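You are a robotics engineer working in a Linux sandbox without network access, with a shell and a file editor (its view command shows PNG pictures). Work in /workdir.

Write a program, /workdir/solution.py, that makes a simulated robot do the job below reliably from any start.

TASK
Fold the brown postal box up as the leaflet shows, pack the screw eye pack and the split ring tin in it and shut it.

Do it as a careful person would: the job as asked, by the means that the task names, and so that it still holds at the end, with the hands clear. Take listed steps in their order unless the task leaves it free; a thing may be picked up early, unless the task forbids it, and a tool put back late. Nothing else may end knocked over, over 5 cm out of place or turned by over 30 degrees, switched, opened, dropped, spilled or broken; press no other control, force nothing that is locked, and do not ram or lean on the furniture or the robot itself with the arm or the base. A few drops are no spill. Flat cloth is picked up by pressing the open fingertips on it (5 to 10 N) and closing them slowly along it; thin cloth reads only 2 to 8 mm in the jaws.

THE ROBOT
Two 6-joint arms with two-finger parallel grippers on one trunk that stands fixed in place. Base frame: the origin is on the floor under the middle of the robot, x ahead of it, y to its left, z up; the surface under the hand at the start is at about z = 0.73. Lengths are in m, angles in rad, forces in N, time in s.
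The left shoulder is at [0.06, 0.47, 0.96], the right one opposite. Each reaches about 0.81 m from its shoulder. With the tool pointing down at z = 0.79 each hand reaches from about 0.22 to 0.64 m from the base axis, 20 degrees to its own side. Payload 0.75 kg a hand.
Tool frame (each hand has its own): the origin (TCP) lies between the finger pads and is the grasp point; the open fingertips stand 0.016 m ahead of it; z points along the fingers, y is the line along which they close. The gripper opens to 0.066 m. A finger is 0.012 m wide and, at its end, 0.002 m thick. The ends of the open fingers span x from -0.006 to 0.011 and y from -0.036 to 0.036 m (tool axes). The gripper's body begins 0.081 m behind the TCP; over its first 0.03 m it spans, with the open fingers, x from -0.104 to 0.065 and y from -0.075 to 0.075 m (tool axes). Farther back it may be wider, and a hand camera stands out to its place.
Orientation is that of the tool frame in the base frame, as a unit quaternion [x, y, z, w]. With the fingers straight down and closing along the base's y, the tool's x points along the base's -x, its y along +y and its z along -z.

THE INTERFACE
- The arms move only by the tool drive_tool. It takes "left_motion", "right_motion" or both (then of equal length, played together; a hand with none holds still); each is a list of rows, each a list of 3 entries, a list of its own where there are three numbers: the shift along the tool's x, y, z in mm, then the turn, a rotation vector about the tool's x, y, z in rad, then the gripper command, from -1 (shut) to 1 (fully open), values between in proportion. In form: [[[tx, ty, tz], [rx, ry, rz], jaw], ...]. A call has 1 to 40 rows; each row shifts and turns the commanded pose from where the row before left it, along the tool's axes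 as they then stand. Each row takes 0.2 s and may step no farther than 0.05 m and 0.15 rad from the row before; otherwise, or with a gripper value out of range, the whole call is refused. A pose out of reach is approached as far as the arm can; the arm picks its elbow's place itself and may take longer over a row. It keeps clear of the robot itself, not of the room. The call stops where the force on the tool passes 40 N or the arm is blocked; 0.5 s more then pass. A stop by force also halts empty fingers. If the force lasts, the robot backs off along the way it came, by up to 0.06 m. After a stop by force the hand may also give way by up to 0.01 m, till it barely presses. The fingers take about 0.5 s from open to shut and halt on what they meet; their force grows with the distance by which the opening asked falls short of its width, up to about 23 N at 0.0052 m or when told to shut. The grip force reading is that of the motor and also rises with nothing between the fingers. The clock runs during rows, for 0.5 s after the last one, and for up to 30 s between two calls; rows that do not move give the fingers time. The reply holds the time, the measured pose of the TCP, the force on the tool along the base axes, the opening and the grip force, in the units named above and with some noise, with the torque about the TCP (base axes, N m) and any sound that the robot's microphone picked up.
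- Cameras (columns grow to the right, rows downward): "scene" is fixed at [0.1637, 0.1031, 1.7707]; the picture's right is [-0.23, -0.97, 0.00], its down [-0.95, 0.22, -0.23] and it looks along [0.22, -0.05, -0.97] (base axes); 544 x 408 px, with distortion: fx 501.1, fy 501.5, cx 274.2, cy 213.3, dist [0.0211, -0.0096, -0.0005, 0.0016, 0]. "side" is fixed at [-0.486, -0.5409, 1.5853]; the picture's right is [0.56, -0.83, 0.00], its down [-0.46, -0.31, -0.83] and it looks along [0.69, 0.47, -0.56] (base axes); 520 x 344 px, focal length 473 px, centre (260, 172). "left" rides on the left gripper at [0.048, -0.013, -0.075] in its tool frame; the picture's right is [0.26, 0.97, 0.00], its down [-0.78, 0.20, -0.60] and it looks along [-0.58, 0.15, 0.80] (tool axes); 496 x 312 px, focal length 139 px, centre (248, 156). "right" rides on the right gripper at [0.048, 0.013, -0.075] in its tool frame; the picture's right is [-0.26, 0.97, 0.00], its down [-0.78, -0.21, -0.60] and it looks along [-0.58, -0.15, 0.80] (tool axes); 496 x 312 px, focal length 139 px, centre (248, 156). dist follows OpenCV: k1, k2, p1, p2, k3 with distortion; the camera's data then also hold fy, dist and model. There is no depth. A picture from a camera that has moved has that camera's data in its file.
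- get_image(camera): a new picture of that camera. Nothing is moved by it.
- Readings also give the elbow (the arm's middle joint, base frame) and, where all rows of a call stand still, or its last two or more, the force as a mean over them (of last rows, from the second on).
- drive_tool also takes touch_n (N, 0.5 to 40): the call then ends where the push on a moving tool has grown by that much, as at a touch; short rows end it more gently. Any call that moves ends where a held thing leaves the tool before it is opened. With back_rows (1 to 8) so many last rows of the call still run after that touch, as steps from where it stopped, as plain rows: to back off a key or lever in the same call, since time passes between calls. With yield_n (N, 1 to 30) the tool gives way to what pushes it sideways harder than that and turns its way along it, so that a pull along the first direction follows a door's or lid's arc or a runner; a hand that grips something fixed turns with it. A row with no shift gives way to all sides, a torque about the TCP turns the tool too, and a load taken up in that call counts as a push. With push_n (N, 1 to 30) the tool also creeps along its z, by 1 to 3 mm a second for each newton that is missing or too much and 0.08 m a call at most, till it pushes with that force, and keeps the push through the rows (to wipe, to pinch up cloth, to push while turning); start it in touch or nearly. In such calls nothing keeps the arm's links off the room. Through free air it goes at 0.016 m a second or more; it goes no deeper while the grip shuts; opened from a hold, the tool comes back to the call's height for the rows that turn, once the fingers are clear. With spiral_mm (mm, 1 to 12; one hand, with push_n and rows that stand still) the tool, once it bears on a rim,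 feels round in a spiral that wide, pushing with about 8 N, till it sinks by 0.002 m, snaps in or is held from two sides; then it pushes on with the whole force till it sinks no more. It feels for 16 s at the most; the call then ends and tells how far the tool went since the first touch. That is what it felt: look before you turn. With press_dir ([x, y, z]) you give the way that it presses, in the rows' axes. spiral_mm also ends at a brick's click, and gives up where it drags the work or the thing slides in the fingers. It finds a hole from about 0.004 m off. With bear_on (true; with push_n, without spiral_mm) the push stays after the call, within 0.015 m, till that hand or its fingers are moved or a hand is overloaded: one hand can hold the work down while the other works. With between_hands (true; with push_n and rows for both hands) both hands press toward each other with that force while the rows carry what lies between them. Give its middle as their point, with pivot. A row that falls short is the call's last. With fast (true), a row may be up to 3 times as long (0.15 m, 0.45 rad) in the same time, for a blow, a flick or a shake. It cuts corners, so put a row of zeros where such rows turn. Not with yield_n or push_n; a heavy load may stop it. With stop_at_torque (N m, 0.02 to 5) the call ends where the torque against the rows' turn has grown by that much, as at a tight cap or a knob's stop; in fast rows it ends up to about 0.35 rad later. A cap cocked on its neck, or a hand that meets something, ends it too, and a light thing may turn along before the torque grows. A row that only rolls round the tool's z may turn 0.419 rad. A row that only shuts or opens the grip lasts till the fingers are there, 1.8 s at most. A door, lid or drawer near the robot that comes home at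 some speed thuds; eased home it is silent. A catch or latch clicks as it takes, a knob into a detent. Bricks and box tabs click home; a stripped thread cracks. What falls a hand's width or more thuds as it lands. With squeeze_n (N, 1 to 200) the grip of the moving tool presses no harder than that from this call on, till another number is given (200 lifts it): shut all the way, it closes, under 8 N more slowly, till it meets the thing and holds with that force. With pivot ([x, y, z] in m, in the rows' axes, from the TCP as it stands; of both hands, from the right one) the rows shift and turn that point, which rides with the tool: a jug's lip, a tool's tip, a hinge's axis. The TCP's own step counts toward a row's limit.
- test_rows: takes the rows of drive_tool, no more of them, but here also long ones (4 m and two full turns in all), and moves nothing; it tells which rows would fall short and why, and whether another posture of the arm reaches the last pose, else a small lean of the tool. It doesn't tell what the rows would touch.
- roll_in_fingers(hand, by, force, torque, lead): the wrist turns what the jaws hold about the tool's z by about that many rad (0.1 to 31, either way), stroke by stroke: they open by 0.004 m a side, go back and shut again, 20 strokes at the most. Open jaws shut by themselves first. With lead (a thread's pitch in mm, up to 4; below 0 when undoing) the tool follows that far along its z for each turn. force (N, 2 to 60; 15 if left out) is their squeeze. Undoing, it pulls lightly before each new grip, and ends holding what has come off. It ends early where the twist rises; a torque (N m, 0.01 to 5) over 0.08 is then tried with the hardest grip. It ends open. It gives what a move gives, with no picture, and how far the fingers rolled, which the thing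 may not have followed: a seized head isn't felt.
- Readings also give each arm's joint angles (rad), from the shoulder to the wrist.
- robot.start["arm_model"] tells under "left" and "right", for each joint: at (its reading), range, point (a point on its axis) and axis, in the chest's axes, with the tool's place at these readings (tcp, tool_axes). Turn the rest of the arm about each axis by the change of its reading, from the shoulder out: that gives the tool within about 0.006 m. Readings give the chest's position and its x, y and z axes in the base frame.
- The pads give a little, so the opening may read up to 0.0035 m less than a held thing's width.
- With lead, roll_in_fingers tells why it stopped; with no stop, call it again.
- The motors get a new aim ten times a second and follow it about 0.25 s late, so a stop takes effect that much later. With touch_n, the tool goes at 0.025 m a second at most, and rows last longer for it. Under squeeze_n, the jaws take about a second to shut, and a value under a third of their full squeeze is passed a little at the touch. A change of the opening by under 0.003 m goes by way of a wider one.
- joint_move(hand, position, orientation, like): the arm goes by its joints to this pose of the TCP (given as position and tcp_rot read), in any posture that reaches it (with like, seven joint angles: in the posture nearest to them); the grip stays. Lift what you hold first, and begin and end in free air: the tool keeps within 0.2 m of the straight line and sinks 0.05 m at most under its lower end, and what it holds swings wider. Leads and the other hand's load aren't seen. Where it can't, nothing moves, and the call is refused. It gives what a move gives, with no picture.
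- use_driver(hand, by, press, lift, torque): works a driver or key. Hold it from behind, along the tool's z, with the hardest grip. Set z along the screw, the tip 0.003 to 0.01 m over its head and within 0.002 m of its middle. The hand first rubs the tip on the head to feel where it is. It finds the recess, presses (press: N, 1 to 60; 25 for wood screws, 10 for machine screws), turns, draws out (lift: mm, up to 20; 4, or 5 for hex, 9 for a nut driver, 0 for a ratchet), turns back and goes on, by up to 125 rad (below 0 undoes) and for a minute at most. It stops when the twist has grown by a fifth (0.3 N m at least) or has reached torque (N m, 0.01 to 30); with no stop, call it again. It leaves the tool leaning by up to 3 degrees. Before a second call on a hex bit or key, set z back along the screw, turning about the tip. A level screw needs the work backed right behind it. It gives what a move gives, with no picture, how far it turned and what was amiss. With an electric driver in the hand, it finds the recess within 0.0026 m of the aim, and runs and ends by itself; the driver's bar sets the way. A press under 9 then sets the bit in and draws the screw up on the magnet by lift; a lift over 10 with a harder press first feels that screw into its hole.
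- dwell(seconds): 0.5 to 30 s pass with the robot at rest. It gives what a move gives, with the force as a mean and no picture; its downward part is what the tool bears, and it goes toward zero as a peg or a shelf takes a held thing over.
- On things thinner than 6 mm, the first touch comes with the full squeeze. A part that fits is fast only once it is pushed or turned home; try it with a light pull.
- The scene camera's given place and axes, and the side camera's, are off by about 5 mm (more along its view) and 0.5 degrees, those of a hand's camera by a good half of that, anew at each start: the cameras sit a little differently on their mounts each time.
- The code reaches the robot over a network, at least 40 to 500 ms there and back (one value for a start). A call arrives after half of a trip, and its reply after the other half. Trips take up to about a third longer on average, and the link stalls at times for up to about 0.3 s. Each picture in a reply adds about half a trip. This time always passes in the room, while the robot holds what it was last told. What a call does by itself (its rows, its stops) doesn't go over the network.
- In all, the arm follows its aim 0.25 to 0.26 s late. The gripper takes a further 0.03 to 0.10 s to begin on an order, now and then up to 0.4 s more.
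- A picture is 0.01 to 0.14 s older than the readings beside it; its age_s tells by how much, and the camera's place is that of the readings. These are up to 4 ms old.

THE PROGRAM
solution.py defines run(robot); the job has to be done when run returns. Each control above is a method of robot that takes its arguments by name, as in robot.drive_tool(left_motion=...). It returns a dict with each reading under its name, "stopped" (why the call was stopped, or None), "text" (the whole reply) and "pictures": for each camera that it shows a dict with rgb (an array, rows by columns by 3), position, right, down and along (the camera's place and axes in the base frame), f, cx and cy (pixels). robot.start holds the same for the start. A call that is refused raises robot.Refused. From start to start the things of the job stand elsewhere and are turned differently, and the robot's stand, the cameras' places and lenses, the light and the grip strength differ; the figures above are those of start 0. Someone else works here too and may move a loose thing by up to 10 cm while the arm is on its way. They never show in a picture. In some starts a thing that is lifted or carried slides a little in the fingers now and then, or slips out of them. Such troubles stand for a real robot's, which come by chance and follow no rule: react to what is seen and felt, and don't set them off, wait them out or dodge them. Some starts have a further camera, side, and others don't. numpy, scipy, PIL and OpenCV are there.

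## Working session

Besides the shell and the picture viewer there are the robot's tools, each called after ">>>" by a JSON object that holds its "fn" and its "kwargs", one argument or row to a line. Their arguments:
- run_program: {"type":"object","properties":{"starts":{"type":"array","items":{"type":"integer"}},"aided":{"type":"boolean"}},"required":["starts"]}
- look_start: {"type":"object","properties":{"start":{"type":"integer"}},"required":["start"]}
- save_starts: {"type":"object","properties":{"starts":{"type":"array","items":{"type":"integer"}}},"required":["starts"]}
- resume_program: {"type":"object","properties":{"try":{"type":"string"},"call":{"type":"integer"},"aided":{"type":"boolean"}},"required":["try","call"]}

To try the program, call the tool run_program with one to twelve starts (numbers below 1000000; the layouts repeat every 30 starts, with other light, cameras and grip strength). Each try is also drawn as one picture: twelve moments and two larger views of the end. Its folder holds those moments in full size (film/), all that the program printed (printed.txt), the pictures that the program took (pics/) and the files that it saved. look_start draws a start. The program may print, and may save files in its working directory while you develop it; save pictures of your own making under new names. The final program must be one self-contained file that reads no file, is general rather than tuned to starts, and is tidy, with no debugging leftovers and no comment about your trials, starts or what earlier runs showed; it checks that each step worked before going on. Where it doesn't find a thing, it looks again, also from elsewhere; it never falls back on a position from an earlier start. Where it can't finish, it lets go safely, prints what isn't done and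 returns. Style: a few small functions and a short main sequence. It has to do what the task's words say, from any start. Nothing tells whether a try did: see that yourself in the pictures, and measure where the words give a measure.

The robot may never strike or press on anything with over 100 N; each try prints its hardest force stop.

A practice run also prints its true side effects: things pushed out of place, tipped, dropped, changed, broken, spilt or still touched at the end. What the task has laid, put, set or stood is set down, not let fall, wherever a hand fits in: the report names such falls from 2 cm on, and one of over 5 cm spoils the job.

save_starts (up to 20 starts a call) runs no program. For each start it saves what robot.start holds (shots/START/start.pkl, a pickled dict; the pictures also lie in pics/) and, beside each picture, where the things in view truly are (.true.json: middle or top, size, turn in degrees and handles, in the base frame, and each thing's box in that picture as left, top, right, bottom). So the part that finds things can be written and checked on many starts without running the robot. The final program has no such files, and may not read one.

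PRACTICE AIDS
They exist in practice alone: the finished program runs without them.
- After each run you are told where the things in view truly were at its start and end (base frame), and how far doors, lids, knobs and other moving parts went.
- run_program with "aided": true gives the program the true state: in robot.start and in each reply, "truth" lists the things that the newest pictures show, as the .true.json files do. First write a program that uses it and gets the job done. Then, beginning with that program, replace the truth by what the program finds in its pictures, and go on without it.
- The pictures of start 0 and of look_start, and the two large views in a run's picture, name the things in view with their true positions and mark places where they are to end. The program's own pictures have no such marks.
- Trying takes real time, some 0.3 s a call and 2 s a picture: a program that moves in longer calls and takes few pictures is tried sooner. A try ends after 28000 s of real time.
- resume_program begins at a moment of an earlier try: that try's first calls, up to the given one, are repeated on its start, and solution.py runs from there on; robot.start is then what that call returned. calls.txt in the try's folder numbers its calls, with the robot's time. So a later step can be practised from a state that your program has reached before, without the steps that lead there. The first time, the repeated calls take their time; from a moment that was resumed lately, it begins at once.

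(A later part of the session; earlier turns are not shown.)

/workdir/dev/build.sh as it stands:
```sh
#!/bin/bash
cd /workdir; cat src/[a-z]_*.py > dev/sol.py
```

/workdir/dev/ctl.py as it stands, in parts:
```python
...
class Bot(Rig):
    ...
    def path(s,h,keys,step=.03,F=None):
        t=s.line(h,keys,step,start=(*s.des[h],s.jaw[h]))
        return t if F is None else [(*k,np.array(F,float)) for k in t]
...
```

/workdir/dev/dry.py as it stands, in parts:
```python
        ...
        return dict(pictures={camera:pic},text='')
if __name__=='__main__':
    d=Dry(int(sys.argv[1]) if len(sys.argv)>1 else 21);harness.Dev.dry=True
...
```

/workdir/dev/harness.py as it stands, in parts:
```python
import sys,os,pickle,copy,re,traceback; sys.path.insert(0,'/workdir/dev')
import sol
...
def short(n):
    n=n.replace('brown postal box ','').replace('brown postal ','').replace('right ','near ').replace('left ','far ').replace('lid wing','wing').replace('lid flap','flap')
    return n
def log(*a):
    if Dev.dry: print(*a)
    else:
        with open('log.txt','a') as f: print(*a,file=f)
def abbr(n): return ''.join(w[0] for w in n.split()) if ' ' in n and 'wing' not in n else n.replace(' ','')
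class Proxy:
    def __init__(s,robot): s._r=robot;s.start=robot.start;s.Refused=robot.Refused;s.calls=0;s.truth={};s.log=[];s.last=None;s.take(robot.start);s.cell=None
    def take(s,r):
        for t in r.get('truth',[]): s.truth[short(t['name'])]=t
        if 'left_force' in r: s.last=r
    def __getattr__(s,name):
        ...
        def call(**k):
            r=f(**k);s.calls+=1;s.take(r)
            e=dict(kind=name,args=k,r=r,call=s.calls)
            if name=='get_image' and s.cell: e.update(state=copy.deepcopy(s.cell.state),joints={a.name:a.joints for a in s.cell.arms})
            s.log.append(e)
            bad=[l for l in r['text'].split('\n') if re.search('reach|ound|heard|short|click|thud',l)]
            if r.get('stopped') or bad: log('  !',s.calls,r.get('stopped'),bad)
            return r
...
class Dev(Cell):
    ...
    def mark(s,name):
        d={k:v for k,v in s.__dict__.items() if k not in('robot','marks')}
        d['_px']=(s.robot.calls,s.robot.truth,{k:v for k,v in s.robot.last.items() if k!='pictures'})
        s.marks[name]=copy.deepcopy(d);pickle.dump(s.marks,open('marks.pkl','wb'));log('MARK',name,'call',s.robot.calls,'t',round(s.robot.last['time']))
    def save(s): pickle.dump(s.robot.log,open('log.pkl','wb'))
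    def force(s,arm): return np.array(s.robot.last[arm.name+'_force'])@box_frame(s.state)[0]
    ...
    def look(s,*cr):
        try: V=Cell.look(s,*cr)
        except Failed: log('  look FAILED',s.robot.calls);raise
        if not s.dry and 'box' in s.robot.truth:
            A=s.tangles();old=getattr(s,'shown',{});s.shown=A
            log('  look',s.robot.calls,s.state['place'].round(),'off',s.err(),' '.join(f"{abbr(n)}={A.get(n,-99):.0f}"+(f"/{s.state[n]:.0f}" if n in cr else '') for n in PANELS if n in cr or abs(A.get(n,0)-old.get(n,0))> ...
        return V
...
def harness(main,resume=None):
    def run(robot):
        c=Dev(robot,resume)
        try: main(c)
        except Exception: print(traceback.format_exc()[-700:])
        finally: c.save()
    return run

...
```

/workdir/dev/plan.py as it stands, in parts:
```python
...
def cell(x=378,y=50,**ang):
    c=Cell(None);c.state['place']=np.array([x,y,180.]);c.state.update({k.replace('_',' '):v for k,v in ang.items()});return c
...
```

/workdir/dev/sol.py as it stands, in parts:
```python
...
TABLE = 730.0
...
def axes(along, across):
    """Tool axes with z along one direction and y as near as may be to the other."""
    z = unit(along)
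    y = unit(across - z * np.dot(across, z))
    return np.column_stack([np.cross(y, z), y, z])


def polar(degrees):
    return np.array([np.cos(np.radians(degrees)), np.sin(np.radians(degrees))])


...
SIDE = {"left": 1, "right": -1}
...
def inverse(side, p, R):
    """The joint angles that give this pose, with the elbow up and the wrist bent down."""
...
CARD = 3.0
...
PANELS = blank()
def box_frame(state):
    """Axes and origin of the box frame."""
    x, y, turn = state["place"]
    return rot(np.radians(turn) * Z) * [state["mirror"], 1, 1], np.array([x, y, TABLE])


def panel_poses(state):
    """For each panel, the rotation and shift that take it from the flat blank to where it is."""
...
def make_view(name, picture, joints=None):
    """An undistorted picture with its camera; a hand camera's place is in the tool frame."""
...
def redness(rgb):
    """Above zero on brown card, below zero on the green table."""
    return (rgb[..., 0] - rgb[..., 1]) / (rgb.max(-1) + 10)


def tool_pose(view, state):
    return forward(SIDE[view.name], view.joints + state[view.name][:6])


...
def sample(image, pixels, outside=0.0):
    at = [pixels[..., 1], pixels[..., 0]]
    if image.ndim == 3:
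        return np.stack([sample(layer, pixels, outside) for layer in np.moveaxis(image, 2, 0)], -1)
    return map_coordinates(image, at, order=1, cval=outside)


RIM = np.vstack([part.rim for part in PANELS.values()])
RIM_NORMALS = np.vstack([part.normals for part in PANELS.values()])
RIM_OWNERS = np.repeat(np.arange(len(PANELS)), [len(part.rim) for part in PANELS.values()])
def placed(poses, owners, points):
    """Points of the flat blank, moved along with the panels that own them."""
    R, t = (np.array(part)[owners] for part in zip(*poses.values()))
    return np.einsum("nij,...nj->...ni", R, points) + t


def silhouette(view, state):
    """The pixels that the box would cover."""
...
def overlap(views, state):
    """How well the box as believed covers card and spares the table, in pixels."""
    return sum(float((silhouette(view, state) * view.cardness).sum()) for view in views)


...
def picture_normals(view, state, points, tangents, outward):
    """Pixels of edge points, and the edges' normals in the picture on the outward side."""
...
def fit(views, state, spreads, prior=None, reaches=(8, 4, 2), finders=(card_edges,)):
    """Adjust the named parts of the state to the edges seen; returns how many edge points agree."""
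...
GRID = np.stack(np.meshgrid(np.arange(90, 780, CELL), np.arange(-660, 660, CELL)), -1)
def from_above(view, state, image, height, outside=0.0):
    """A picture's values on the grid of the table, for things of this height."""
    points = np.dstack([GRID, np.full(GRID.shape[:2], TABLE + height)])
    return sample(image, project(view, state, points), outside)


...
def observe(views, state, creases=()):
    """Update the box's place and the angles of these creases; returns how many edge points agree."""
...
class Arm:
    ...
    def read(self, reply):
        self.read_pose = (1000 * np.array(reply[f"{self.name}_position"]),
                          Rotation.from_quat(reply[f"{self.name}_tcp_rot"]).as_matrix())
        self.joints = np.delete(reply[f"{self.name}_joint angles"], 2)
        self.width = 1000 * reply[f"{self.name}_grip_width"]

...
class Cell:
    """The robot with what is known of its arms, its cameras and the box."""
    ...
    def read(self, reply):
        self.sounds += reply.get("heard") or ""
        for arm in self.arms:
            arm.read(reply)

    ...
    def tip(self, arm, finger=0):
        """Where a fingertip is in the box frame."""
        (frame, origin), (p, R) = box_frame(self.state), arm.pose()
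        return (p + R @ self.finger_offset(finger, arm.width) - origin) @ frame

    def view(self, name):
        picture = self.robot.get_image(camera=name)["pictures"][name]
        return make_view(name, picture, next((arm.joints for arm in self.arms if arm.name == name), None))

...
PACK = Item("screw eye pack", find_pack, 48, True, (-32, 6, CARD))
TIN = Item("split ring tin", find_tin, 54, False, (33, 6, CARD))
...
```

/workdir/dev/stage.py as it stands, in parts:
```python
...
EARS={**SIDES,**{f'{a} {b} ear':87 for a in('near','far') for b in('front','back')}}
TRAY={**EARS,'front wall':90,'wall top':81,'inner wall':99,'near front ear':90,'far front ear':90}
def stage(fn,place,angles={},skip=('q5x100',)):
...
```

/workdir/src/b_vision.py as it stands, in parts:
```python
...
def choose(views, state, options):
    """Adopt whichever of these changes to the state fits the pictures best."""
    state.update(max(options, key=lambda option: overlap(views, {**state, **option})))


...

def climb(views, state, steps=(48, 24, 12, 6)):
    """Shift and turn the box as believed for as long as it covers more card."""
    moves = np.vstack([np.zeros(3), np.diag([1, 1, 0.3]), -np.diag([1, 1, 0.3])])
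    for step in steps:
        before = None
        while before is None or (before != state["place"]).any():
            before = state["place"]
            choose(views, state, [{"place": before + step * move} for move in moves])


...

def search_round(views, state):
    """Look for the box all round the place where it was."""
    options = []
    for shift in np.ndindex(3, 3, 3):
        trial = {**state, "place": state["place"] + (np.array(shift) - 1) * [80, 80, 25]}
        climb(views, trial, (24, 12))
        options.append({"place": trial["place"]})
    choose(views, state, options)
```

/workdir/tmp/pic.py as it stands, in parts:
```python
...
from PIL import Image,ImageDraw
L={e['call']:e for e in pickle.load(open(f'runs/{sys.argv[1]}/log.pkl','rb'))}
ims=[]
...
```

View /workdir/runs/047_start21/film.png

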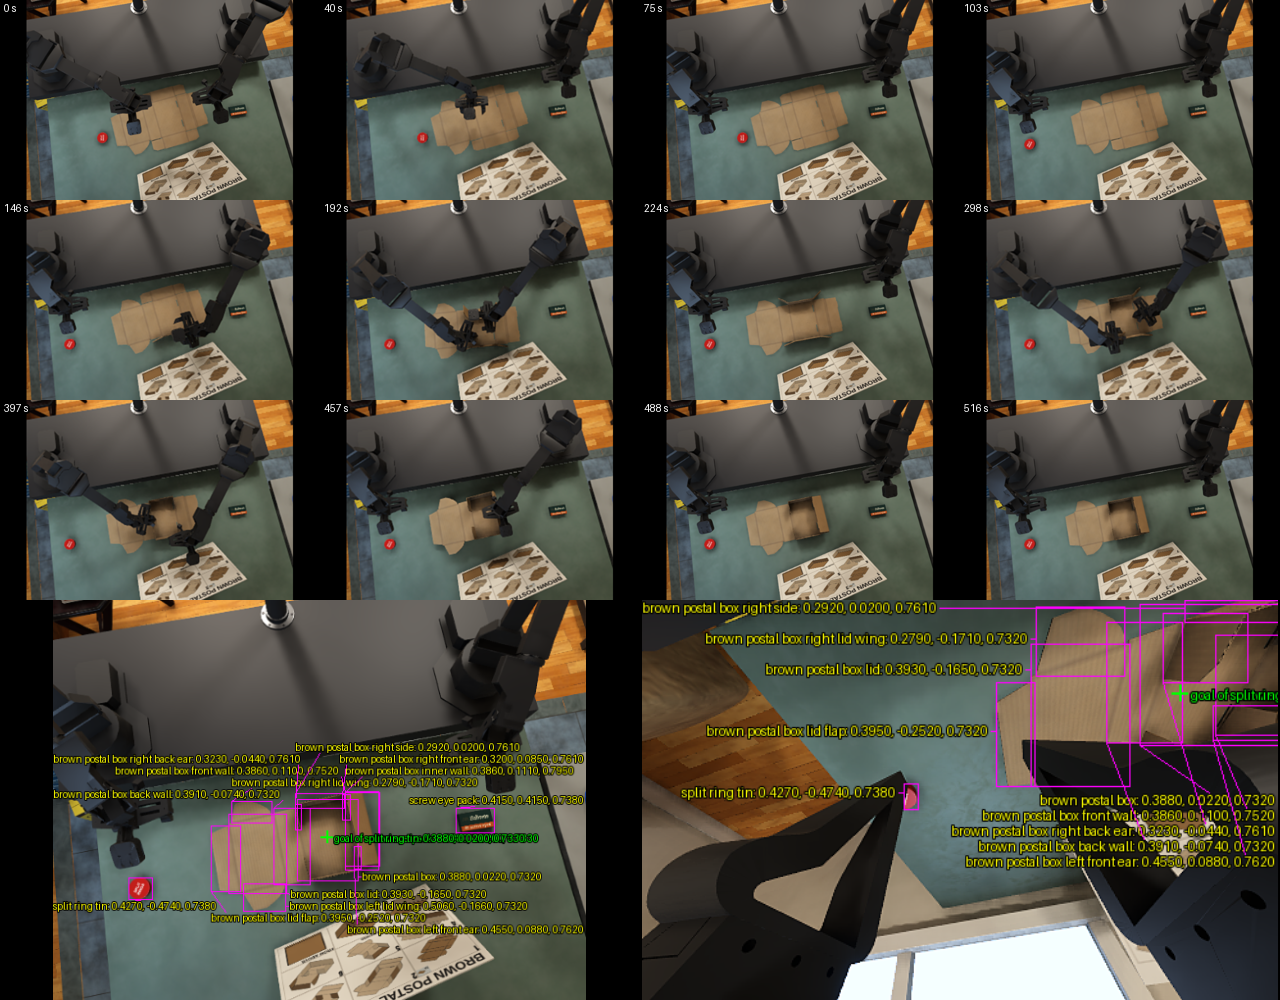

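```bash
cd /workdir; cat > tmp/tr.py <<'E'
# trace: tr.py RUN from to names...   (tip in the box frame, force, true angles)
import sys,pickle; sys.path.insert(0,'/workdir/dev')
from harness import *
L=pickle.load(open(f'runs/{sys.argv[1]}/log.pkl','rb'));i0,i1=int(sys.argv[2]),int(sys.argv[3]);T={}
for k,e in enumerate(L):
    for t in e['r'].get('truth',[]): T[short(t['name'])]=t
    if not i0<=e['call']<=i1 or e['kind']=='get_image': continue
    st=next((x['state'] for x in L[k:] if 'state' in x),None) or [x['state'] for x in L if 'state' in x][-1];c=Cell(None);c.state.update(st);c.read(e['r'])
    A={n:t['now'] for n,t in T.items() if 'now' in t}
    if st['mirror']<0: A={n.replace('near','@').replace('far','near').replace('@','far'):v for n,v in A.items()}
    A={abbr(n):v for n,v in A.items()};txt=''
    for a in c.arms:
        if a.name+'_motion' in e['args']: txt+=f" {'F' if a is c.front else 'B'}{len(e['args'][a.name+'_motion'])} {c.tip(a).round()} w{a.width:.0f} {(np.array(e['r'][a.name+'_force'])@box_frame(st)[0]).round()}"
    print(e['call'],txt.replace('. ',' ').replace('.]',']'),' '.join(f'{n}={A.get(n,-99):.0f}' for n in sys.argv[4:]),e['r'].get('heard') or '',(e['r']['stopped'] or '')[:50])
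E
python3 tmp/tr.py 047_start21 167 190 ns fs nfe ffe nbe fbe; python3 tmp/tr.py 047_start0 196 204 ns fs nfe ffe; for s in "21 70 76" "0 87 93" "14 79 85"; do python3 tmp/tr.py 047_start$s fs ffe; done
```

```text
167  F10 [-28 -45  21] w50 [-4  3 -5] ns=82 fs=81 nfe=86 ffe=120 nbe=89 fbe=87  
168  F10 [-28 -47  22] w50 [-7  6 -4] ns=82 fs=80 nfe=86 ffe=118 nbe=89 fbe=87  
169  F10 [-28 -49  22] w50 [-3  3 -6] ns=82 fs=80 nfe=86 ffe=115 nbe=89 fbe=87  
170  F9 [-41 -98  81] w50 [ 2  1 -6] ns=82 fs=80 nfe=86 ffe=68 nbe=89 fbe=87  
171  F19 [-89 -28  17] w28 [ 11 -10   4] ns=82 fs=83 nfe=86 ffe=152 nbe=89 fbe=87  
172  F10 [-91 -26  20] w30 [-3  4 -6] ns=82 fs=79 nfe=86 ffe=152 nbe=89 fbe=87  
173  F10 [-90 -27  21] w34 [-4  3 -5] ns=82 fs=77 nfe=86 ffe=149 nbe=89 fbe=87  
174  F10 [-90 -27  22] w34 [-3  2 -4] ns=82 fs=77 nfe=86 ffe=149 nbe=89 fbe=87  
175  F9 [-91 -86  82] w62 [-0  1 -7] ns=82 fs=82 nfe=86 ffe=88 nbe=89 fbe=87  
176  F31 [118 -33  93] w0 [-0 -1 -6] ns=92 fs=82 nfe=86 ffe=88 nbe=89 fbe=87  
177  F24 [-118  -35   92] w0 [-1  1 -5] ns=92 fs=81 nfe=86 ffe=88 nbe=89 fbe=87  
178  F9 [-119  -35  129] w0 [ 2 -2 -5] B9 [  1  46 127] w0 [-0 -1 -6] ns=92 fs=81 nfe=86 ffe=88 nbe=89 fbe=87  
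179  B18 [ 97 371 183] w66 [-7 -5 -0] ns=92 fs=81 nfe=86 ffe=88 nbe=89 fbe=87  
180  F10 [  97 -328  187] w66 [-6  5  1] ns=92 fs=81 nfe=86 ffe=88 nbe=89 fbe=87  
184  B34 [ 1 25  4] w0 [ 1  2 23] ns=92 fs=81 nfe=86 ffe=88 nbe=89 fbe=87  
185  F14 [   1 -164    6] w66 [ 2 -2  3] ns=92 fs=81 nfe=86 ffe=88 nbe=89 fbe=87  
186  F10 [   1 -156    5] w66 [  8 -19   5] ns=92 fs=81 nfe=86 ffe=88 nbe=89 fbe=87  
187  F10 [  1 -82 160] w66 [-1  0 -4] ns=92 fs=81 nfe=86 ffe=88 nbe=89 fbe=87  
196  F10 [-91 -26  23] w30 [-4  3 -6] ns=81 fs=79 nfe=87 ffe=152  
197  F10 [-90 -28  23] w34 [-5  5  0] ns=81 fs=78 nfe=87 ffe=148  
198  F9 [-87 -88  83] w62 [ 2  0 -6] ns=81 fs=85 nfe=87 ffe=88  
199  F31 [121 -37  91] w0 [-0 -1 -6] ns=92 fs=85 nfe=87 ffe=88  
200  F24 [-114  -37   92] w0 [ 0  1 -6] ns=92 fs=88 nfe=87 ffe=88  
201  F9 [-115  -37  124] w0 [-2  3 -5] B9 [  1  45 128] w0 [-2  1 -5] ns=92 fs=88 nfe=87 ffe=88  
202  B18 [ 93 368 182] w66 [-6 -5 -1] ns=92 fs=88 nfe=87 ffe=88  
203  F10 [ 107 -328  185] w66 [-6  4  0] ns=92 fs=88 nfe=87 ffe=88  
70  F9 [-131   -1    9] w66 [13 -8  5] fs=11 ffe=0  
71  F19 [-34   0  36] w66 [-8  3  9] fs=139 ffe=-6  
72  F10 [-33   1  33] w66 [-7  1 12] fs=144 ffe=-19  
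73  F10 [-33   1  29] w66 [-2 -2 14] fs=147 ffe=-28  
74  F10 [-35   3  28] w66 [-3 -2 18] fs=148 ffe=-30  
75  F8 [-91  -1  96] w66 [ 1  1 -6] fs=86 ffe=-13  
76  F11 [-90  -0 125] w66 [-3  3 -5] B11 [ 41  27 127] w0 [-0 -0 -6] fs=86 ffe=-13  
87  F10 [-129   -2   10] w66 [ 9 -5  4] fs=11 ffe=0  
88  F19 [-33  -0  37] w66 [-11   5  10] fs=140 ffe=-8  
89  F10 [-31  -0  33] w66 [-9  2 11] fs=144 ffe=-22  
90  F10 [-31  -0  32] w66 [-7  1 15] fs=147 ffe=-29  
91  F10 [-33   2  29] w66 [-7  1 17] fs=149 ffe=-34  
92  F8 [-87  -2  96] w66 [ 2 -0 -5] fs=87 ffe=-15  
93  F11 [-87  -2 123] w66 [ 1 -1 -6] B11 [ 39  28 126] w0 [ 0 -1 -6] fs=87 ffe=-15  
79  F9 [-131   -4   10] w66 [12 -7  5] fs=12 ffe=0  
80  F19 [-34  -0  37] w66 [-8  2  9] fs=138 ffe=-6  
81  F10 [-32  -1  34] w66 [-8  2 11] fs=143 ffe=-19  
82  F10 [-31  -0  31] w66 [-6  1 15] fs=147 ffe=-28  
83  F10 [-31  -0  27] w66 [-2 -2 18] fs=151 ffe=-42  
84  F8 [-89  -2  97] w66 [-3  2 -5] fs=88 ffe=-23  
85  B11 [ 43  27 127] w0 [ 1  1 -5] F11 [-87  -2 125] w66 [ 0  0 -6] fs=88 ffe=-23  
```

```bash
cd /workdir; cat runs/040_start21/printed.txt | cut -c1-150; python3 tmp/tr.py 047_start21 226 233 fw wt iw ns fs nfe ffe; python3 tmp/tr.py 047_start21 98 104 ns nfe; python3 tmp/tr.py 047_start0 121 127 ns nfe
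```

```text
12 [  2.4 -56.    5. ] 12 [-0.6  1.6  1.4] [90, 76, 104, 91, 89]
0 [  2.  -57.    5.5] 8 [-2.   4.1  0.3] [90, 76, 104, 91, 89]
16 [  1.8 -55.6   4.2] 16 [-2.8  5.  -5.2] [90, 77, 102, 91, 89]
30 [  2.4 -49.3   4.7] 30 [-3.7  3.4 -5.9] [90, 77, 102, 91, 89]
off [  0.8 -48.9 119.3] 30 [ 0.2  0.8 -5.5] [90, 77, 102, 91, 89]
tray fbe=86 ffe=90 fs=89 fw=90 iw=102 nbe=89 nfe=90 ns=91 wt=77 | off [-5.6 -5.7  0.4] tilt 0
MARK tray 211 t 399
227  B34 [-6 29  5] w0 [-1 -1  8] fw=48 wt=28 iw=72 ns=89 fs=87 nfe=86 ffe=87  
228  F11 [  -2 -165   70] w0 [-2  2  5] fw=48 wt=28 iw=72 ns=89 fs=87 nfe=86 ffe=87  
229  F30 [ -1 -64  55] w49 [ 1 -1  1] fw=40 wt=38 iw=82 ns=91 fs=88 nfe=87 ffe=88  stopped in row 27 (left hand): the force on the to
230  F11 [ -2 -60 134] w49 [-1  1 -5] B11 [-10  19 173] w0 [-0 -1 -6] fw=43 wt=29 iw=72 ns=90 fs=87 nfe=87 ffe=88  
231  B21 [100 362 198] w66 [-7 -4 -0] fw=43 wt=29 iw=72 ns=90 fs=87 nfe=87 ffe=88  
232  F8 [  92 -330  184] w66 [-6  5 -0] fw=43 wt=29 iw=72 ns=90 fs=87 nfe=87 ffe=88  
98  F9 [129   1  10] w66 [ 5 -6  4] ns=9 nfe=0  
99  F19 [27 -0 35] w66 [ 18 -15  17] ns=144 nfe=-16  
100  F10 [22 -0 25] w66 [ 9 -5 12] ns=158 nfe=-69  
101  F10 [22 -0 26] w66 [-1  3  5] ns=158 nfe=-68  
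102  F10 [24 -1 28] w66 [3 1 5] ns=155 nfe=-60  
103  F8 [88  1 95] w66 [-0  0 -6] ns=91 nfe=-36  
104  F11 [ 88   0 124] w66 [-2  1 -4] B11 [-38  22 129] w0 [-0  1 -4] ns=91 nfe=-36  
121  F9 [128  -2  11] w66 [ 5 -7  5] ns=22 nfe=0  
122  F19 [31 -1 33] w66 [ 21 -16  18] ns=144 nfe=-17  
123  F10 [26 -2 24] w66 [10 -7 12] ns=158 nfe=-68  
124  F10 [26 -2 25] w66 [ 5 -2  8] ns=158 nfe=-68  
125  F10 [26 -2 26] w66 [1 3 5] ns=156 nfe=-64  
126  F8 [90 -2 95] w66 [ 0 -1 -5] ns=92 nfe=-36  
127  F11 [ 91  -2 122] w66 [-1 -1 -5] B11 [-37  21 127] w0 [-1  0 -5] ns=92 nfe=-36  
```

```bash
cd /workdir; python3 - <<'E'
p='dev/harness.py';s=open(p).read()
s=s.replace("""        try: V=Cell.look(s,*cr)
""","""        s.robot.note=cr
        try: V=Cell.look(s,*cr)
""").replace("joints={a.name:a.joints for a in s.cell.arms})","joints={a.name:a.joints for a in s.cell.arms},creases=s.note,pressing=[a.name for a in s.cell.arms if a.aim and a.aim.force.any()]);s.note=None")
s=s.replace("s.take(robot.start);s.cell=None","s.take(robot.start);s.cell=None;s.note=None")
open(p,'w').write(s)
E
cat > tmp/mkset.py <<'E'
# dataset of looks with truth from batch runs: mkset.py 047 048 ...
import sys,pickle,glob,copy,re; sys.path.insert(0,'/workdir/dev')
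from harness import *
out=[];AB={abbr(n):n for n in PANELS}
for r in sorted(f for a in sys.argv[1:] for f in glob.glob(f'runs/{a}*/log.pkl')):
    L={e['call']:e for e in pickle.load(open(r,'rb'))};step=None
    TT={};T={}
    for k,e in L.items():
        for t in e['r'].get('truth',[]): T[short(t['name'])]=t
        TT[k]=dict(T)
    for line in open(r.replace('log.pkl','log.txt')):
        if line[0]=='[': step=int(line[1:line.index(']')])
        m=re.match(r'  look (?:FAILED )?(\d+)',line)
        if not m: continue
        k=int(m[1]);tri=[L[k]]
        while tri[0]['args']['camera']!='scene': tri.insert(0,L[tri[0]['call']-1])
        T=TT[k];st=tri[0]['state'];A={n:t['now'] for n,t in T.items() if 'now' in t}
        if st['mirror']<0: A={n.replace('near','@').replace('far','near').replace('@','far'):v for n,v in A.items()}
        cr=tri[0].get('creases') or [AB[a] for a in re.findall(r'(\w+)=-?\d+/',line)]
        P=[(e['args']['camera'],e['r']['pictures'][e['args']['camera']],e['joints'].get(e['args']['camera'])) for e in tri]
        out.append(dict(run=r[5:-8],call=k,step=step,state=st,A=A,pics=P,creases=list(cr),place=np.r_[np.array(T['box']['centre'][:2])*1000,T['box']['yaw']]))
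pickle.dump(out,open('tmp/set.pkl','wb'));print(len(out))
E
cat > tmp/ap.py <<'E'
import sys,pickle,copy,time; sys.path.insert(0,'/workdir/dev')
from harness import *
S=pickle.load(open('tmp/set.pkl','rb'));rng=np.random.default_rng(0);kick=float(sys.argv[1])
for o in S:
    if not o['creases']: continue
    st=copy.deepcopy(o['state']);V=[make_view(*p) for p in o['pics']];names=o['creases']
    V=[v for v in V if v.name=='scene' or tool_pose(v,st)[0][2]>TABLE+45]
    for n in PANELS:
        if n.endswith(' ear') and st[n]==0 and st[PANELS[n].parent]>60: st[n]=-28
    prior=[st[k] for k in names]
    st['place']=st['place']+kick*np.r_[polar(rng.uniform(0,360)),rng.uniform(-.15,.15)]
    t=time.time();n=observe(V,st,names);d=o['place']-st['place'];d[2]=(d[2]+180)%360-180
    print(o['run'],o['call'],len(V),n,d,' '.join(f"{k}:{o['A'][k]:.0f}/{st[k]:.0f}" for k in names),np.array(prior),f'{time.time()-t:.1f}s')
E
python3 tmp/mkset.py 047; python3 tmp/ap.py 0
```

```text
60
047_start0 86 2 358 [-1.6  4.   0.5] far side:11/16 [12] 0.4s
047_start0 98 3 312 [-0.8  3.8  0.3] far side:87/88 [88.2] 0.4s
047_start0 114 2 260 [-0.5  4.6  0.7] near side:1/2 [12] 0.3s
047_start0 120 2 209 [-1.3  4.8  0.6] near side:22/21 [12] 0.4s
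047_start0 132 3 442 [-1.3  3.9  0.2] near side:92/83 [88.2] 0.6s
047_start0 213 2 346 [-0.6  4.1  1. ] front wall:1/1 [12] 0.4s
047_start0 226 3 405 [-1.2  3.2  1. ] front wall:0/4 [90] 0.7s
047_start0 233 2 294 [-0.4  4.8  0.8] front wall:1/7 [12] 0.4s
047_start0 246 3 398 [-0.9  3.4  0.8] front wall:0/3 [90] 0.7s
047_start0 253 2 130 [ -2.  -69.8   2.1] front wall:21/48 [12] 0.5s
047_start0 266 3 422 [-0.5  3.1  0.7] front wall:8/10 [90] 0.7s
047_start14 78 2 355 [-4.1  0.6 -0. ] far side:12/9 [12] 0.4s
047_start14 90 3 350 [-4.9 -0.3  0.1] far side:88/90 [88.2] 0.6s
047_start14 106 2 279 [-3.8  0.8 -0.3] near side:13/12 [12] 0.4s
047_start14 118 3 468 [-5.   0.2 -0.3] near side:91/89 [88.2] 0.6s
047_start14 131 3 478 [-4.   0.4 -0.2] near side:85/84 [88.2] 0.6s
047_start14 144 3 448 [-5.   0.7 -0.4] near side:92/88 [88.2] 0.6s
047_start21 69 2 294 [-0.7  5.3  0.9] far side:11/13 [12] 0.4s
047_start21 81 3 318 [-0.2  5.7  0.6] far side:86/120 [88.2] 0.6s
047_start21 97 2 272 [0.4 6.4 0.7] near side:9/13 [12] 0.5s
047_start21 109 3 370 [0.2 6.8 1.5] near side:91/89 [88.2] 0.6s
047_start21 190 2 275 [-0.2  6.   1.3] front wall:1/1 [12] 0.4s
047_start21 196 2 237 [-0.3  6.6  1.4] front wall:23/26 [12] 0.4s
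047_start21 208 3 410 [-1.9  5.7  0.9] front wall:50/47 [90] 0.7s
047_start21 235 3 430 [-0.6  5.9  0.8] front wall:43/36 [46.6] 0.6s
```

```bash
cd /workdir; cat > tmp/es.py <<'E'
import sys,pickle,copy,time; sys.path.insert(0,'/workdir/dev')
from harness import *
S=pickle.load(open('tmp/set.pkl','rb'))
NAMES=list(PANELS)
def family(name): return [name]+[m for n,p in PANELS.items() if p.parent==name for m in family(n)]
def free_rim(names):
    keep=np.isin(RIM_OWNERS,[NAMES.index(n) for n in names])
    for n in names:
        p=PANELS[n];keep&=~((RIM_OWNERS==NAMES.index(n))&(RIM_NORMALS@p.out<-.9))
    return keep
def support(view,state,keep):
    poses=panel_poses(state);r,n=RIM[keep],RIM_NORMALS[keep]
    faces=np.stack([r,r+CARD*Z]);P=placed(poses,RIM_OWNERS[keep],np.stack([faces,faces+np.cross(Z,n),faces+n]))
    px,nn=picture_normals(view,state,*P)
    a,b=sample(view.rgb,px-1.2*nn),sample(view.rgb,px+1.2*nn)
    lit=np.minimum(a.max(-1),b.max(-1))>30;card=np.maximum(redness(a),redness(b))>.05
    c=abs(np.log((a.mean(-1)+10)/(b.mean(-1)+10)))/.25+abs(redness(a)-redness(b))/.2
    return (np.minimum(c,1)*lit*card).max(0).mean()
if __name__=='__main__':
  for o in S:
    st=copy.deepcopy(o['state']);V=[make_view(*p) for p in o['pics']]
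    V=[v for v in V if v.name=='scene' or tool_pose(v,st)[0][2]>TABLE+45]
    names=o['creases'] or {5:['near back ear','far back ear'],6:['near front ear','far front ear','near side','far side']}.get(o['step'],[])
    if not names or (o['step']==5 and o['A']['near back ear']<0): continue
    st.update(o['A']);fit(V,st,{'place':[10,10,3]},reaches=(10,5,3,2))
    for n in names:
        keep=free_rim([n] if 'side' in n and o['step']==6 else family(n));ang=np.arange(-40 if 'ear' in n else 0,121,2.)
        sc=np.array([[support(v,{**st,n:a},keep) for v in V] for a in ang]);t=sc.sum(1);b=t.argmax();far=abs(ang-ang[b])>10
        print(o['run'],o['call'],n,f"{o['A'][n]:.0f}/{ang[b]:.0f}",(100*sc[b]).round(),f'{t[b]:.2f} next {t[far].max():.2f}@{ang[far][t[far].argmax()]:.0f}')
E
python3 tmp/es.py
```

```text
047_start0 86 far side 11/12 [55. 51.] 1.06 next 0.99@36
047_start0 98 far side 87/84 [86.  7. 12.] 1.05 next 0.95@104
047_start0 114 near side 1/2 [53. 44.] 0.98 next 0.86@14
047_start0 120 near side 22/18 [54. 42.] 0.96 next 0.86@82
047_start0 132 near side 92/92 [93. 43. 30.] 1.66 next 1.13@80
047_start0 177 near back ear 88/2 [100.   0.  81.] 1.81 next 1.47@86
047_start0 177 far back ear 88/86 [94. 21. 35.] 1.50 next 1.08@98
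047_start0 206 near front ear 87/92 [86. 89.  0.] 1.74 next 1.47@-4
047_start0 206 far front ear 88/94 [98. 27. 20.] 1.45 next 1.07@82
047_start0 206 near side 92/82 [100.  34.  17.] 1.51 next 1.39@94
047_start0 206 far side 88/92 [97. 13. 30.] 1.40 next 1.27@104
047_start0 213 front wall 1/90 [54. 59.] 1.13 next 0.91@4
047_start0 226 front wall 0/92 [81. 21.  2.] 1.03 next 1.00@2
047_start0 233 front wall 1/90 [51. 58.] 1.09 next 0.90@4
047_start0 246 front wall 0/92 [78. 21.  1.] 1.01 next 1.01@2
047_start0 253 front wall 21/90 [48. 52.] 1.00 next 0.90@20
047_start0 266 front wall 8/28 [47. 21.  0.] 0.68 next 0.56@90
047_start14 78 far side 12/10 [67. 53.] 1.20 next 1.08@42
047_start14 90 far side 88/112 [86.  7. 17.] 1.10 next 1.09@92
047_start14 106 near side 13/8 [73. 42.] 1.15 next 1.11@20
047_start14 118 near side 91/92 [80. 37. 26.] 1.43 next 1.06@74
047_start14 131 near side 85/86 [91. 37. 28.] 1.56 next 1.12@74
047_start14 144 near side 92/92 [82. 36. 31.] 1.49 next 1.06@72
047_start21 69 far side 11/94 [65. 37.] 1.02 next 0.99@12
047_start21 81 far side 86/88 [82.  5.  1.] 0.88 next 0.60@100
047_start21 97 near side 9/102 [74. 21.] 0.95 next 0.88@50
047_start21 109 near side 91/94 [89. 35. 35.] 1.59 next 0.98@110
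047_start21 154 near back ear 89/86 [96.  0. 58.] 1.54 next 1.12@0
047_start21 154 far back ear 87/84 [85. 39.  3.] 1.28 next 1.04@4
047_start21 183 near front ear 86/92 [99. 84.  0.] 1.82 next 1.38@80
047_start21 183 far front ear 88/100 [75. 23. 13.] 1.11 next 0.97@86
047_start21 183 near side 92/94 [100.  33.  13.] 1.46 next 1.02@106
047_start21 183 far side 81/84 [95. 10.  2.] 1.06 next 0.69@116
047_start21 190 front wall 1/94 [57. 47.] 1.04 next 1.02@2
047_start21 196 front wall 23/94 [63. 44.] 1.08 next 1.06@24
047_start21 208 front wall 50/106 [55. 19. 13.] 0.87 next 0.71@120
047_start21 235 front wall 43/44 [95. 50.  2.] 1.47 next 1.17@86
```

```bash
cd /workdir; cat > tmp/ov.py <<'E'
# overlay: ov.py RUN CALL  -> believed (after observe, red) and true-angle (cyan) silhouettes on cardness
import sys,pickle,copy; sys.path.insert(0,'/workdir/dev')
from harness import *
from PIL import Image
S=pickle.load(open('tmp/set.pkl','rb'));rows=[]
for run,call in zip(sys.argv[1::2],sys.argv[2::2]):
    o=[o for o in S if o['run']==run and o['call']==int(call)][0]
    st=copy.deepcopy(o['state']);V=[make_view(*p) for p in o['pics']];V=[v for v in V if v.name=='scene' or tool_pose(v,st)[0][2]>TABLE+45]
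    tr={**copy.deepcopy(st),**o['A']};fit(V,tr,{'place':[10,10,3]},reaches=(10,5,3,2));observe(V,st,o['creases'])
    row=np.zeros((408,544*3,3),np.uint8)
    for i,v in enumerate(V):
        im=np.uint8(np.clip(v.rgb*.6+v.cardness[...,None]*[40,0,-40]+40,0,255)).copy()
        for s_,c in((tr,(0,255,255)),(st,(255,0,0))): cv2.drawContours(im,cv2.findContours(np.uint8(silhouette(v,s_)),cv2.RETR_LIST,cv2.CHAIN_APPROX_NONE)[0],-1,c,1)
        row[:im.shape[0],544*i:544*i+im.shape[1]]=im;print(v.name,round(overlap([v],tr)),round(overlap([v],st)),end='; ')
    print();rows.append(row)
Image.fromarray(np.vstack(rows)).save('tmp/m.png')
E
python3 tmp/ov.py 047_start0 253 047_start21 81
```

```text
scene 10456 7191; left 26075 22846; 
scene 16801 16763; left 18574 18563; right 15289 15287; 
```

View /workdir/tmp/m.png

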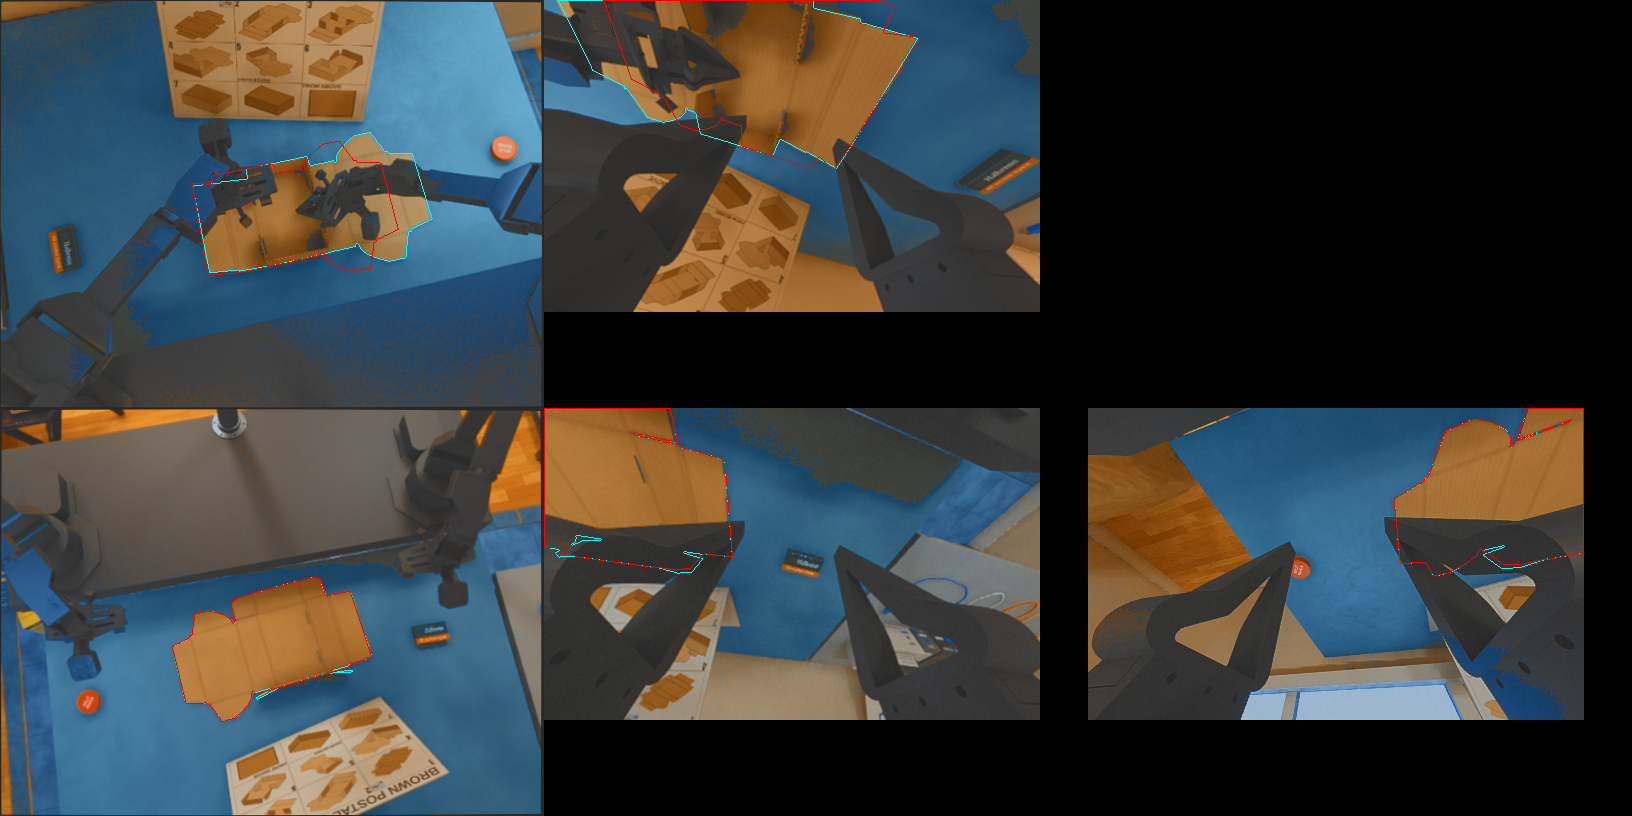

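```bash
cd /workdir; python3 - <<'E'
p='src/b_vision.py';s=open(p).read()
old=s[s.index('def climb'):s.index('def search_round')]
new='''def climb(views, state, steps):
    """Shift and turn the box as believed for as long as it covers more card."""
    moves = np.vstack([np.zeros(3), np.diag([1, 1, 0.3]), -np.diag([1, 1, 0.3])])
    for step in steps:
        before = None
        while before is None or (before != state["place"]).any():
            before = state["place"]
            choose(views, state, [{"place": before + step * move} for move in moves])


def observe(views, state, creases=()):
    """Update the box's place and the angles of these creases; returns how many edge points agree."""
    trials = [dict(state), dict(state)]
    climb(views, trials[1], (48, 24, 12))
    for trial in trials * 2:
        for name in creases:
            trial[name] = max((state[name], *range(0, 121, 5)), key=lambda angle: (
                overlap(views, {**trial, name: angle}) - 3 * abs(angle - state[name])))
        climb(views, trial, (6,))
    choose(views, state, trials)
    return fit(views, state, {"place": [10, 10, 3], **{name: 6 for name in creases}}, reaches=(10, 5, 3, 2))


'''
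s=s.replace(old,new);open(p,'w').write(s)
E
dev/build.sh; python3 tmp/ap.py 0 | cut -c4-; cat > tmp/rp.py <<'E'
import sys,pickle,copy; sys.path.insert(0,'/workdir/dev')
from harness import *
from PIL import Image
S=pickle.load(open('tmp/set.pkl','rb'));o=[o for o in S if o['run']=='047_start21' and o['call']==183][0]
st=o['state'];st.update(o['A']);rows=[]
for p,l in(((310,320,930),(.35,-.45)),((320,300,930),(.3,-.3)),((330,330,920),(.3,-.55))):
    row=[]
    for P in o['pics'][1:]:
        sd=SIDE[P[0]];q=inverse(sd,np.array(p)*[1,sd,1.],axes([l[0],l[1]*sd,-1],Y));v=make_view(P[0],P[1],q);print(q.round(2))
        im=np.uint8(np.where(v.rgb.max(-1,keepdims=True)<40,0,160)*np.ones(3)).copy()
        for pl,c in(((385,20,180),(255,0,0)),((408,120,180),(0,0,255))):
            cv2.drawContours(im,cv2.findContours(np.uint8(silhouette(v,{**st,'place':np.array(pl,float)})),cv2.RETR_LIST,cv2.CHAIN_APPROX_NONE)[0],-1,c,1)
        row.append(im)
    rows.append(np.hstack(row))
Image.fromarray(np.vstack(rows)).save('tmp/m.png')
E
python3 tmp/rp.py
```

```text
_start0 86 2 357 [-1.6  4.   0.5] far side:11/16 [12] 0.5s
_start0 98 3 312 [-0.8  3.8  0.3] far side:87/88 [88.2] 0.7s
_start0 114 2 260 [-0.5  4.6  0.7] near side:1/2 [12] 0.5s
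_start0 120 2 210 [-1.3  4.8  0.6] near side:22/21 [12] 0.5s
_start0 132 3 442 [-1.2  3.9  0.2] near side:92/83 [88.2] 0.7s
_start0 213 2 346 [-0.6  4.1  1. ] front wall:1/1 [12] 0.5s
_start0 226 3 405 [-1.2  3.2  1. ] front wall:0/4 [90] 0.8s
_start0 233 2 295 [-0.4  4.8  0.8] front wall:1/7 [12] 0.6s
_start0 246 3 397 [-0.9  3.4  0.8] front wall:0/3 [90] 0.9s
_start0 253 2 133 [ -2.  -69.2   2.1] front wall:21/47 [12] 0.7s
_start0 266 3 422 [-0.5  3.1  0.7] front wall:8/9 [90] 1.3s
_start14 78 2 338 [-4.3  0.6 -0. ] far side:12/41 [12] 0.5s
_start14 90 3 350 [-4.9 -0.3  0.1] far side:88/90 [88.2] 0.8s
_start14 106 2 279 [-3.8  0.8 -0.3] near side:13/12 [12] 0.6s
_start14 118 3 470 [-5.   0.2 -0.3] near side:91/89 [88.2] 0.7s
_start14 131 3 479 [-4.   0.4 -0.2] near side:85/84 [88.2] 0.6s
_start14 144 3 448 [-5.   0.7 -0.4] near side:92/88 [88.2] 0.6s
_start21 69 2 294 [-0.7  5.3  0.9] far side:11/13 [12] 0.4s
_start21 81 3 315 [-0.2  5.7  0.6] far side:86/113 [88.2] 0.6s
_start21 97 2 272 [0.4 6.4 0.7] near side:9/13 [12] 0.5s
_start21 109 3 370 [0.2 6.8 1.5] near side:91/89 [88.2] 0.6s
_start21 190 2 275 [-0.2  6.   1.3] front wall:1/1 [12] 0.4s
_start21 196 2 237 [-0.3  6.6  1.4] front wall:23/26 [12] 0.6s
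_start21 208 3 409 [-2.   5.7  0.9] front wall:50/47 [90] 1.1s
_start21 235 3 430 [-0.6  5.9  0.8] front wall:43/36 [46.6] 0.7s
[ 0.4 -0.4  2.5  0.5  0.6 -0. ]
[ 0.4 -0.4  2.5  0.5  0.6 -0. ]
[ 0.5 -0.3  2.4  0.2  0.7  0.3]
[ 0.5 -0.3  2.4  0.2  0.7  0.3]
[ 0.2 -0.3  2.5  0.7  0.7 -0.3]
[ 0.2 -0.3  2.5  0.7  0.7 -0.3]
```

View /workdir/tmp/m.png

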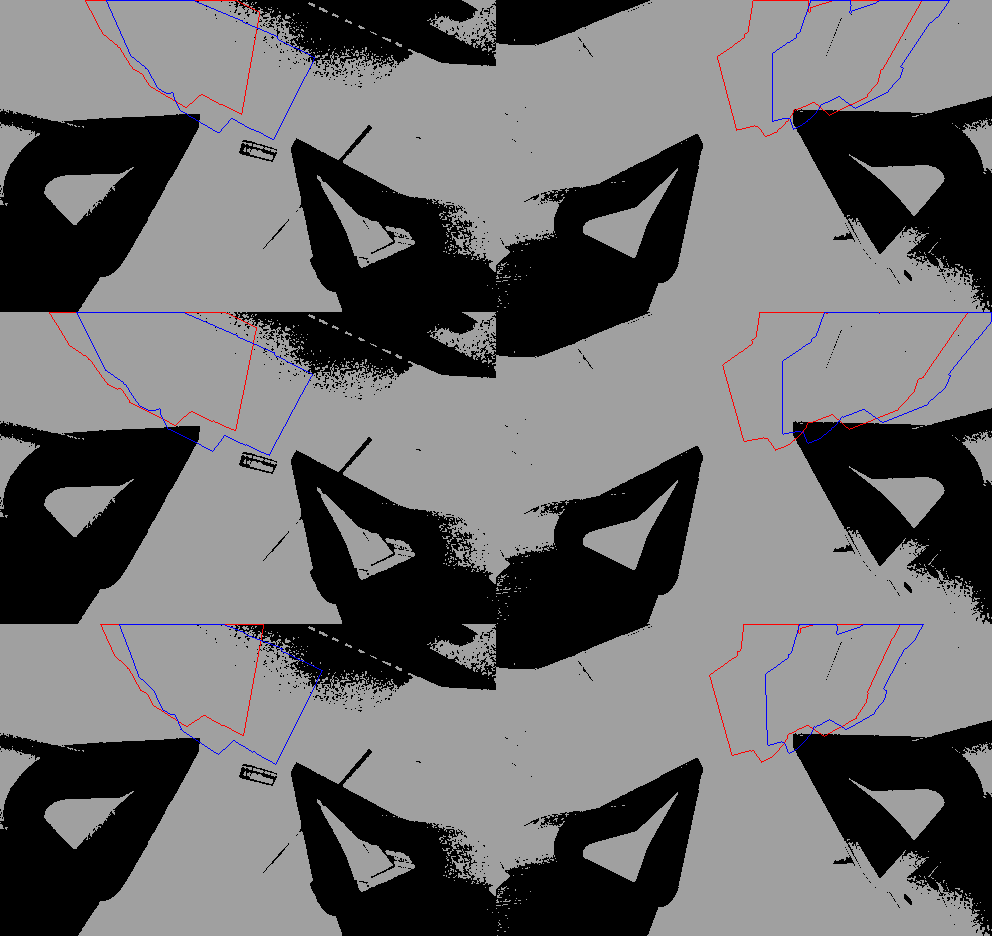

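```bash
cd /workdir; cat > tmp/it4.py <<'E'
# item scores in every logged picture taken for items: it4.py RUNPREFIX
import sys,pickle,glob,re; sys.path.insert(0,'/workdir/dev')
from harness import *
for r in sorted(f for a in sys.argv[1:] for f in glob.glob(f'runs/{a}*/log.pkl')):
    L=pickle.load(open(r,'rb'));T={}
    for k,e in enumerate(L):
        for t in e['r'].get('truth',[]): T[t['name']]=t
        if e['kind']!='get_image' or e['call']<32: continue
        cam=e['args']['camera']
        if cam=='scene' or L[k-1]['kind']=='get_image': continue
        v=make_view(cam,e['r']['pictures'][cam],e['joints'][cam]);p=tool_pose(v,e['state'])[0]
        it=min((PACK,TIN),key=lambda i:np.linalg.norm(np.array(T[i.name]['centre'][:2])*1000-p[:2]))
        sc,pl=it.find(v,e['state']);print(r[5:-8],e['call'],it.name[-4:],round(sc,2),pl-np.r_[np.array(T[it.name]['centre'][:2])*1000,T[it.name]['yaw']*it.oblong],pl[:2]-p[:2])
        if sc<.5:
            im=from_above(v,e['state'],v.rgb,17);i,j=np.unravel_index(np.linalg.norm(GRID-p[:2],axis=-1).argmin(),GRID.shape[:2])
            print(im[i,j-16:j+17:2].round().astype(int).T)
E
python3 tmp/it4.py 047
```

```text
047_start0 37 pack 0.74 [  5.6  -3.9 360. ] [ 2.  -1.8]
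047_start0 52  tin 0.78 [-1. -3.  0.] [0.9 3.9]
047_start14 37 pack 0.63 [  3.7  -2.  361. ] [-0.5 -1.6]
047_start17 37 pack 0.47 [  8.7  -0.4 355. ] [ 1.7 11.2]
[[ 81  80  72  66  58 133 127 133  20  23  78  53  32  31  30  35  44]
 [104 100  92  85  74  61  90  67  38  36  79  59  43  42  39  41  53]
 [ 96  94  86  82  71  33  68  44  40  37  67  52  44  41  35  39  48]]
047_start17 48 pack 0.48 [  9.2  -1.  355. ] [ 2.2 12.4]
[[ 85  83  74  68  62 142 179 136  21  25 163  82  28  29  30  35  45]
 [109 105  94  86  79  65 146  71  37  36 164  86  41  41  38  43  53]
 [103  98  89  81  76  34 127  47  38  37 150  79  40  39  34  39  49]]
047_start17 59 pack 0.46 [  7.4   3.1 355. ] [ 0.9 14.4]
[[ 78  72  68  60  54 125 150 122  20  21 123 113  24  27  28  27  36]
 [ 97  93  88  78  68  59 118  58  35  35 123 116  34  37  35  34  47]
 [ 92  86  83  74  66  31  99  36  34  36 113 107  34  37  32  31  43]]
047_start21 44  tin 0.8 [-4.3 -6.   0. ] [-2.5 -0.5]
```

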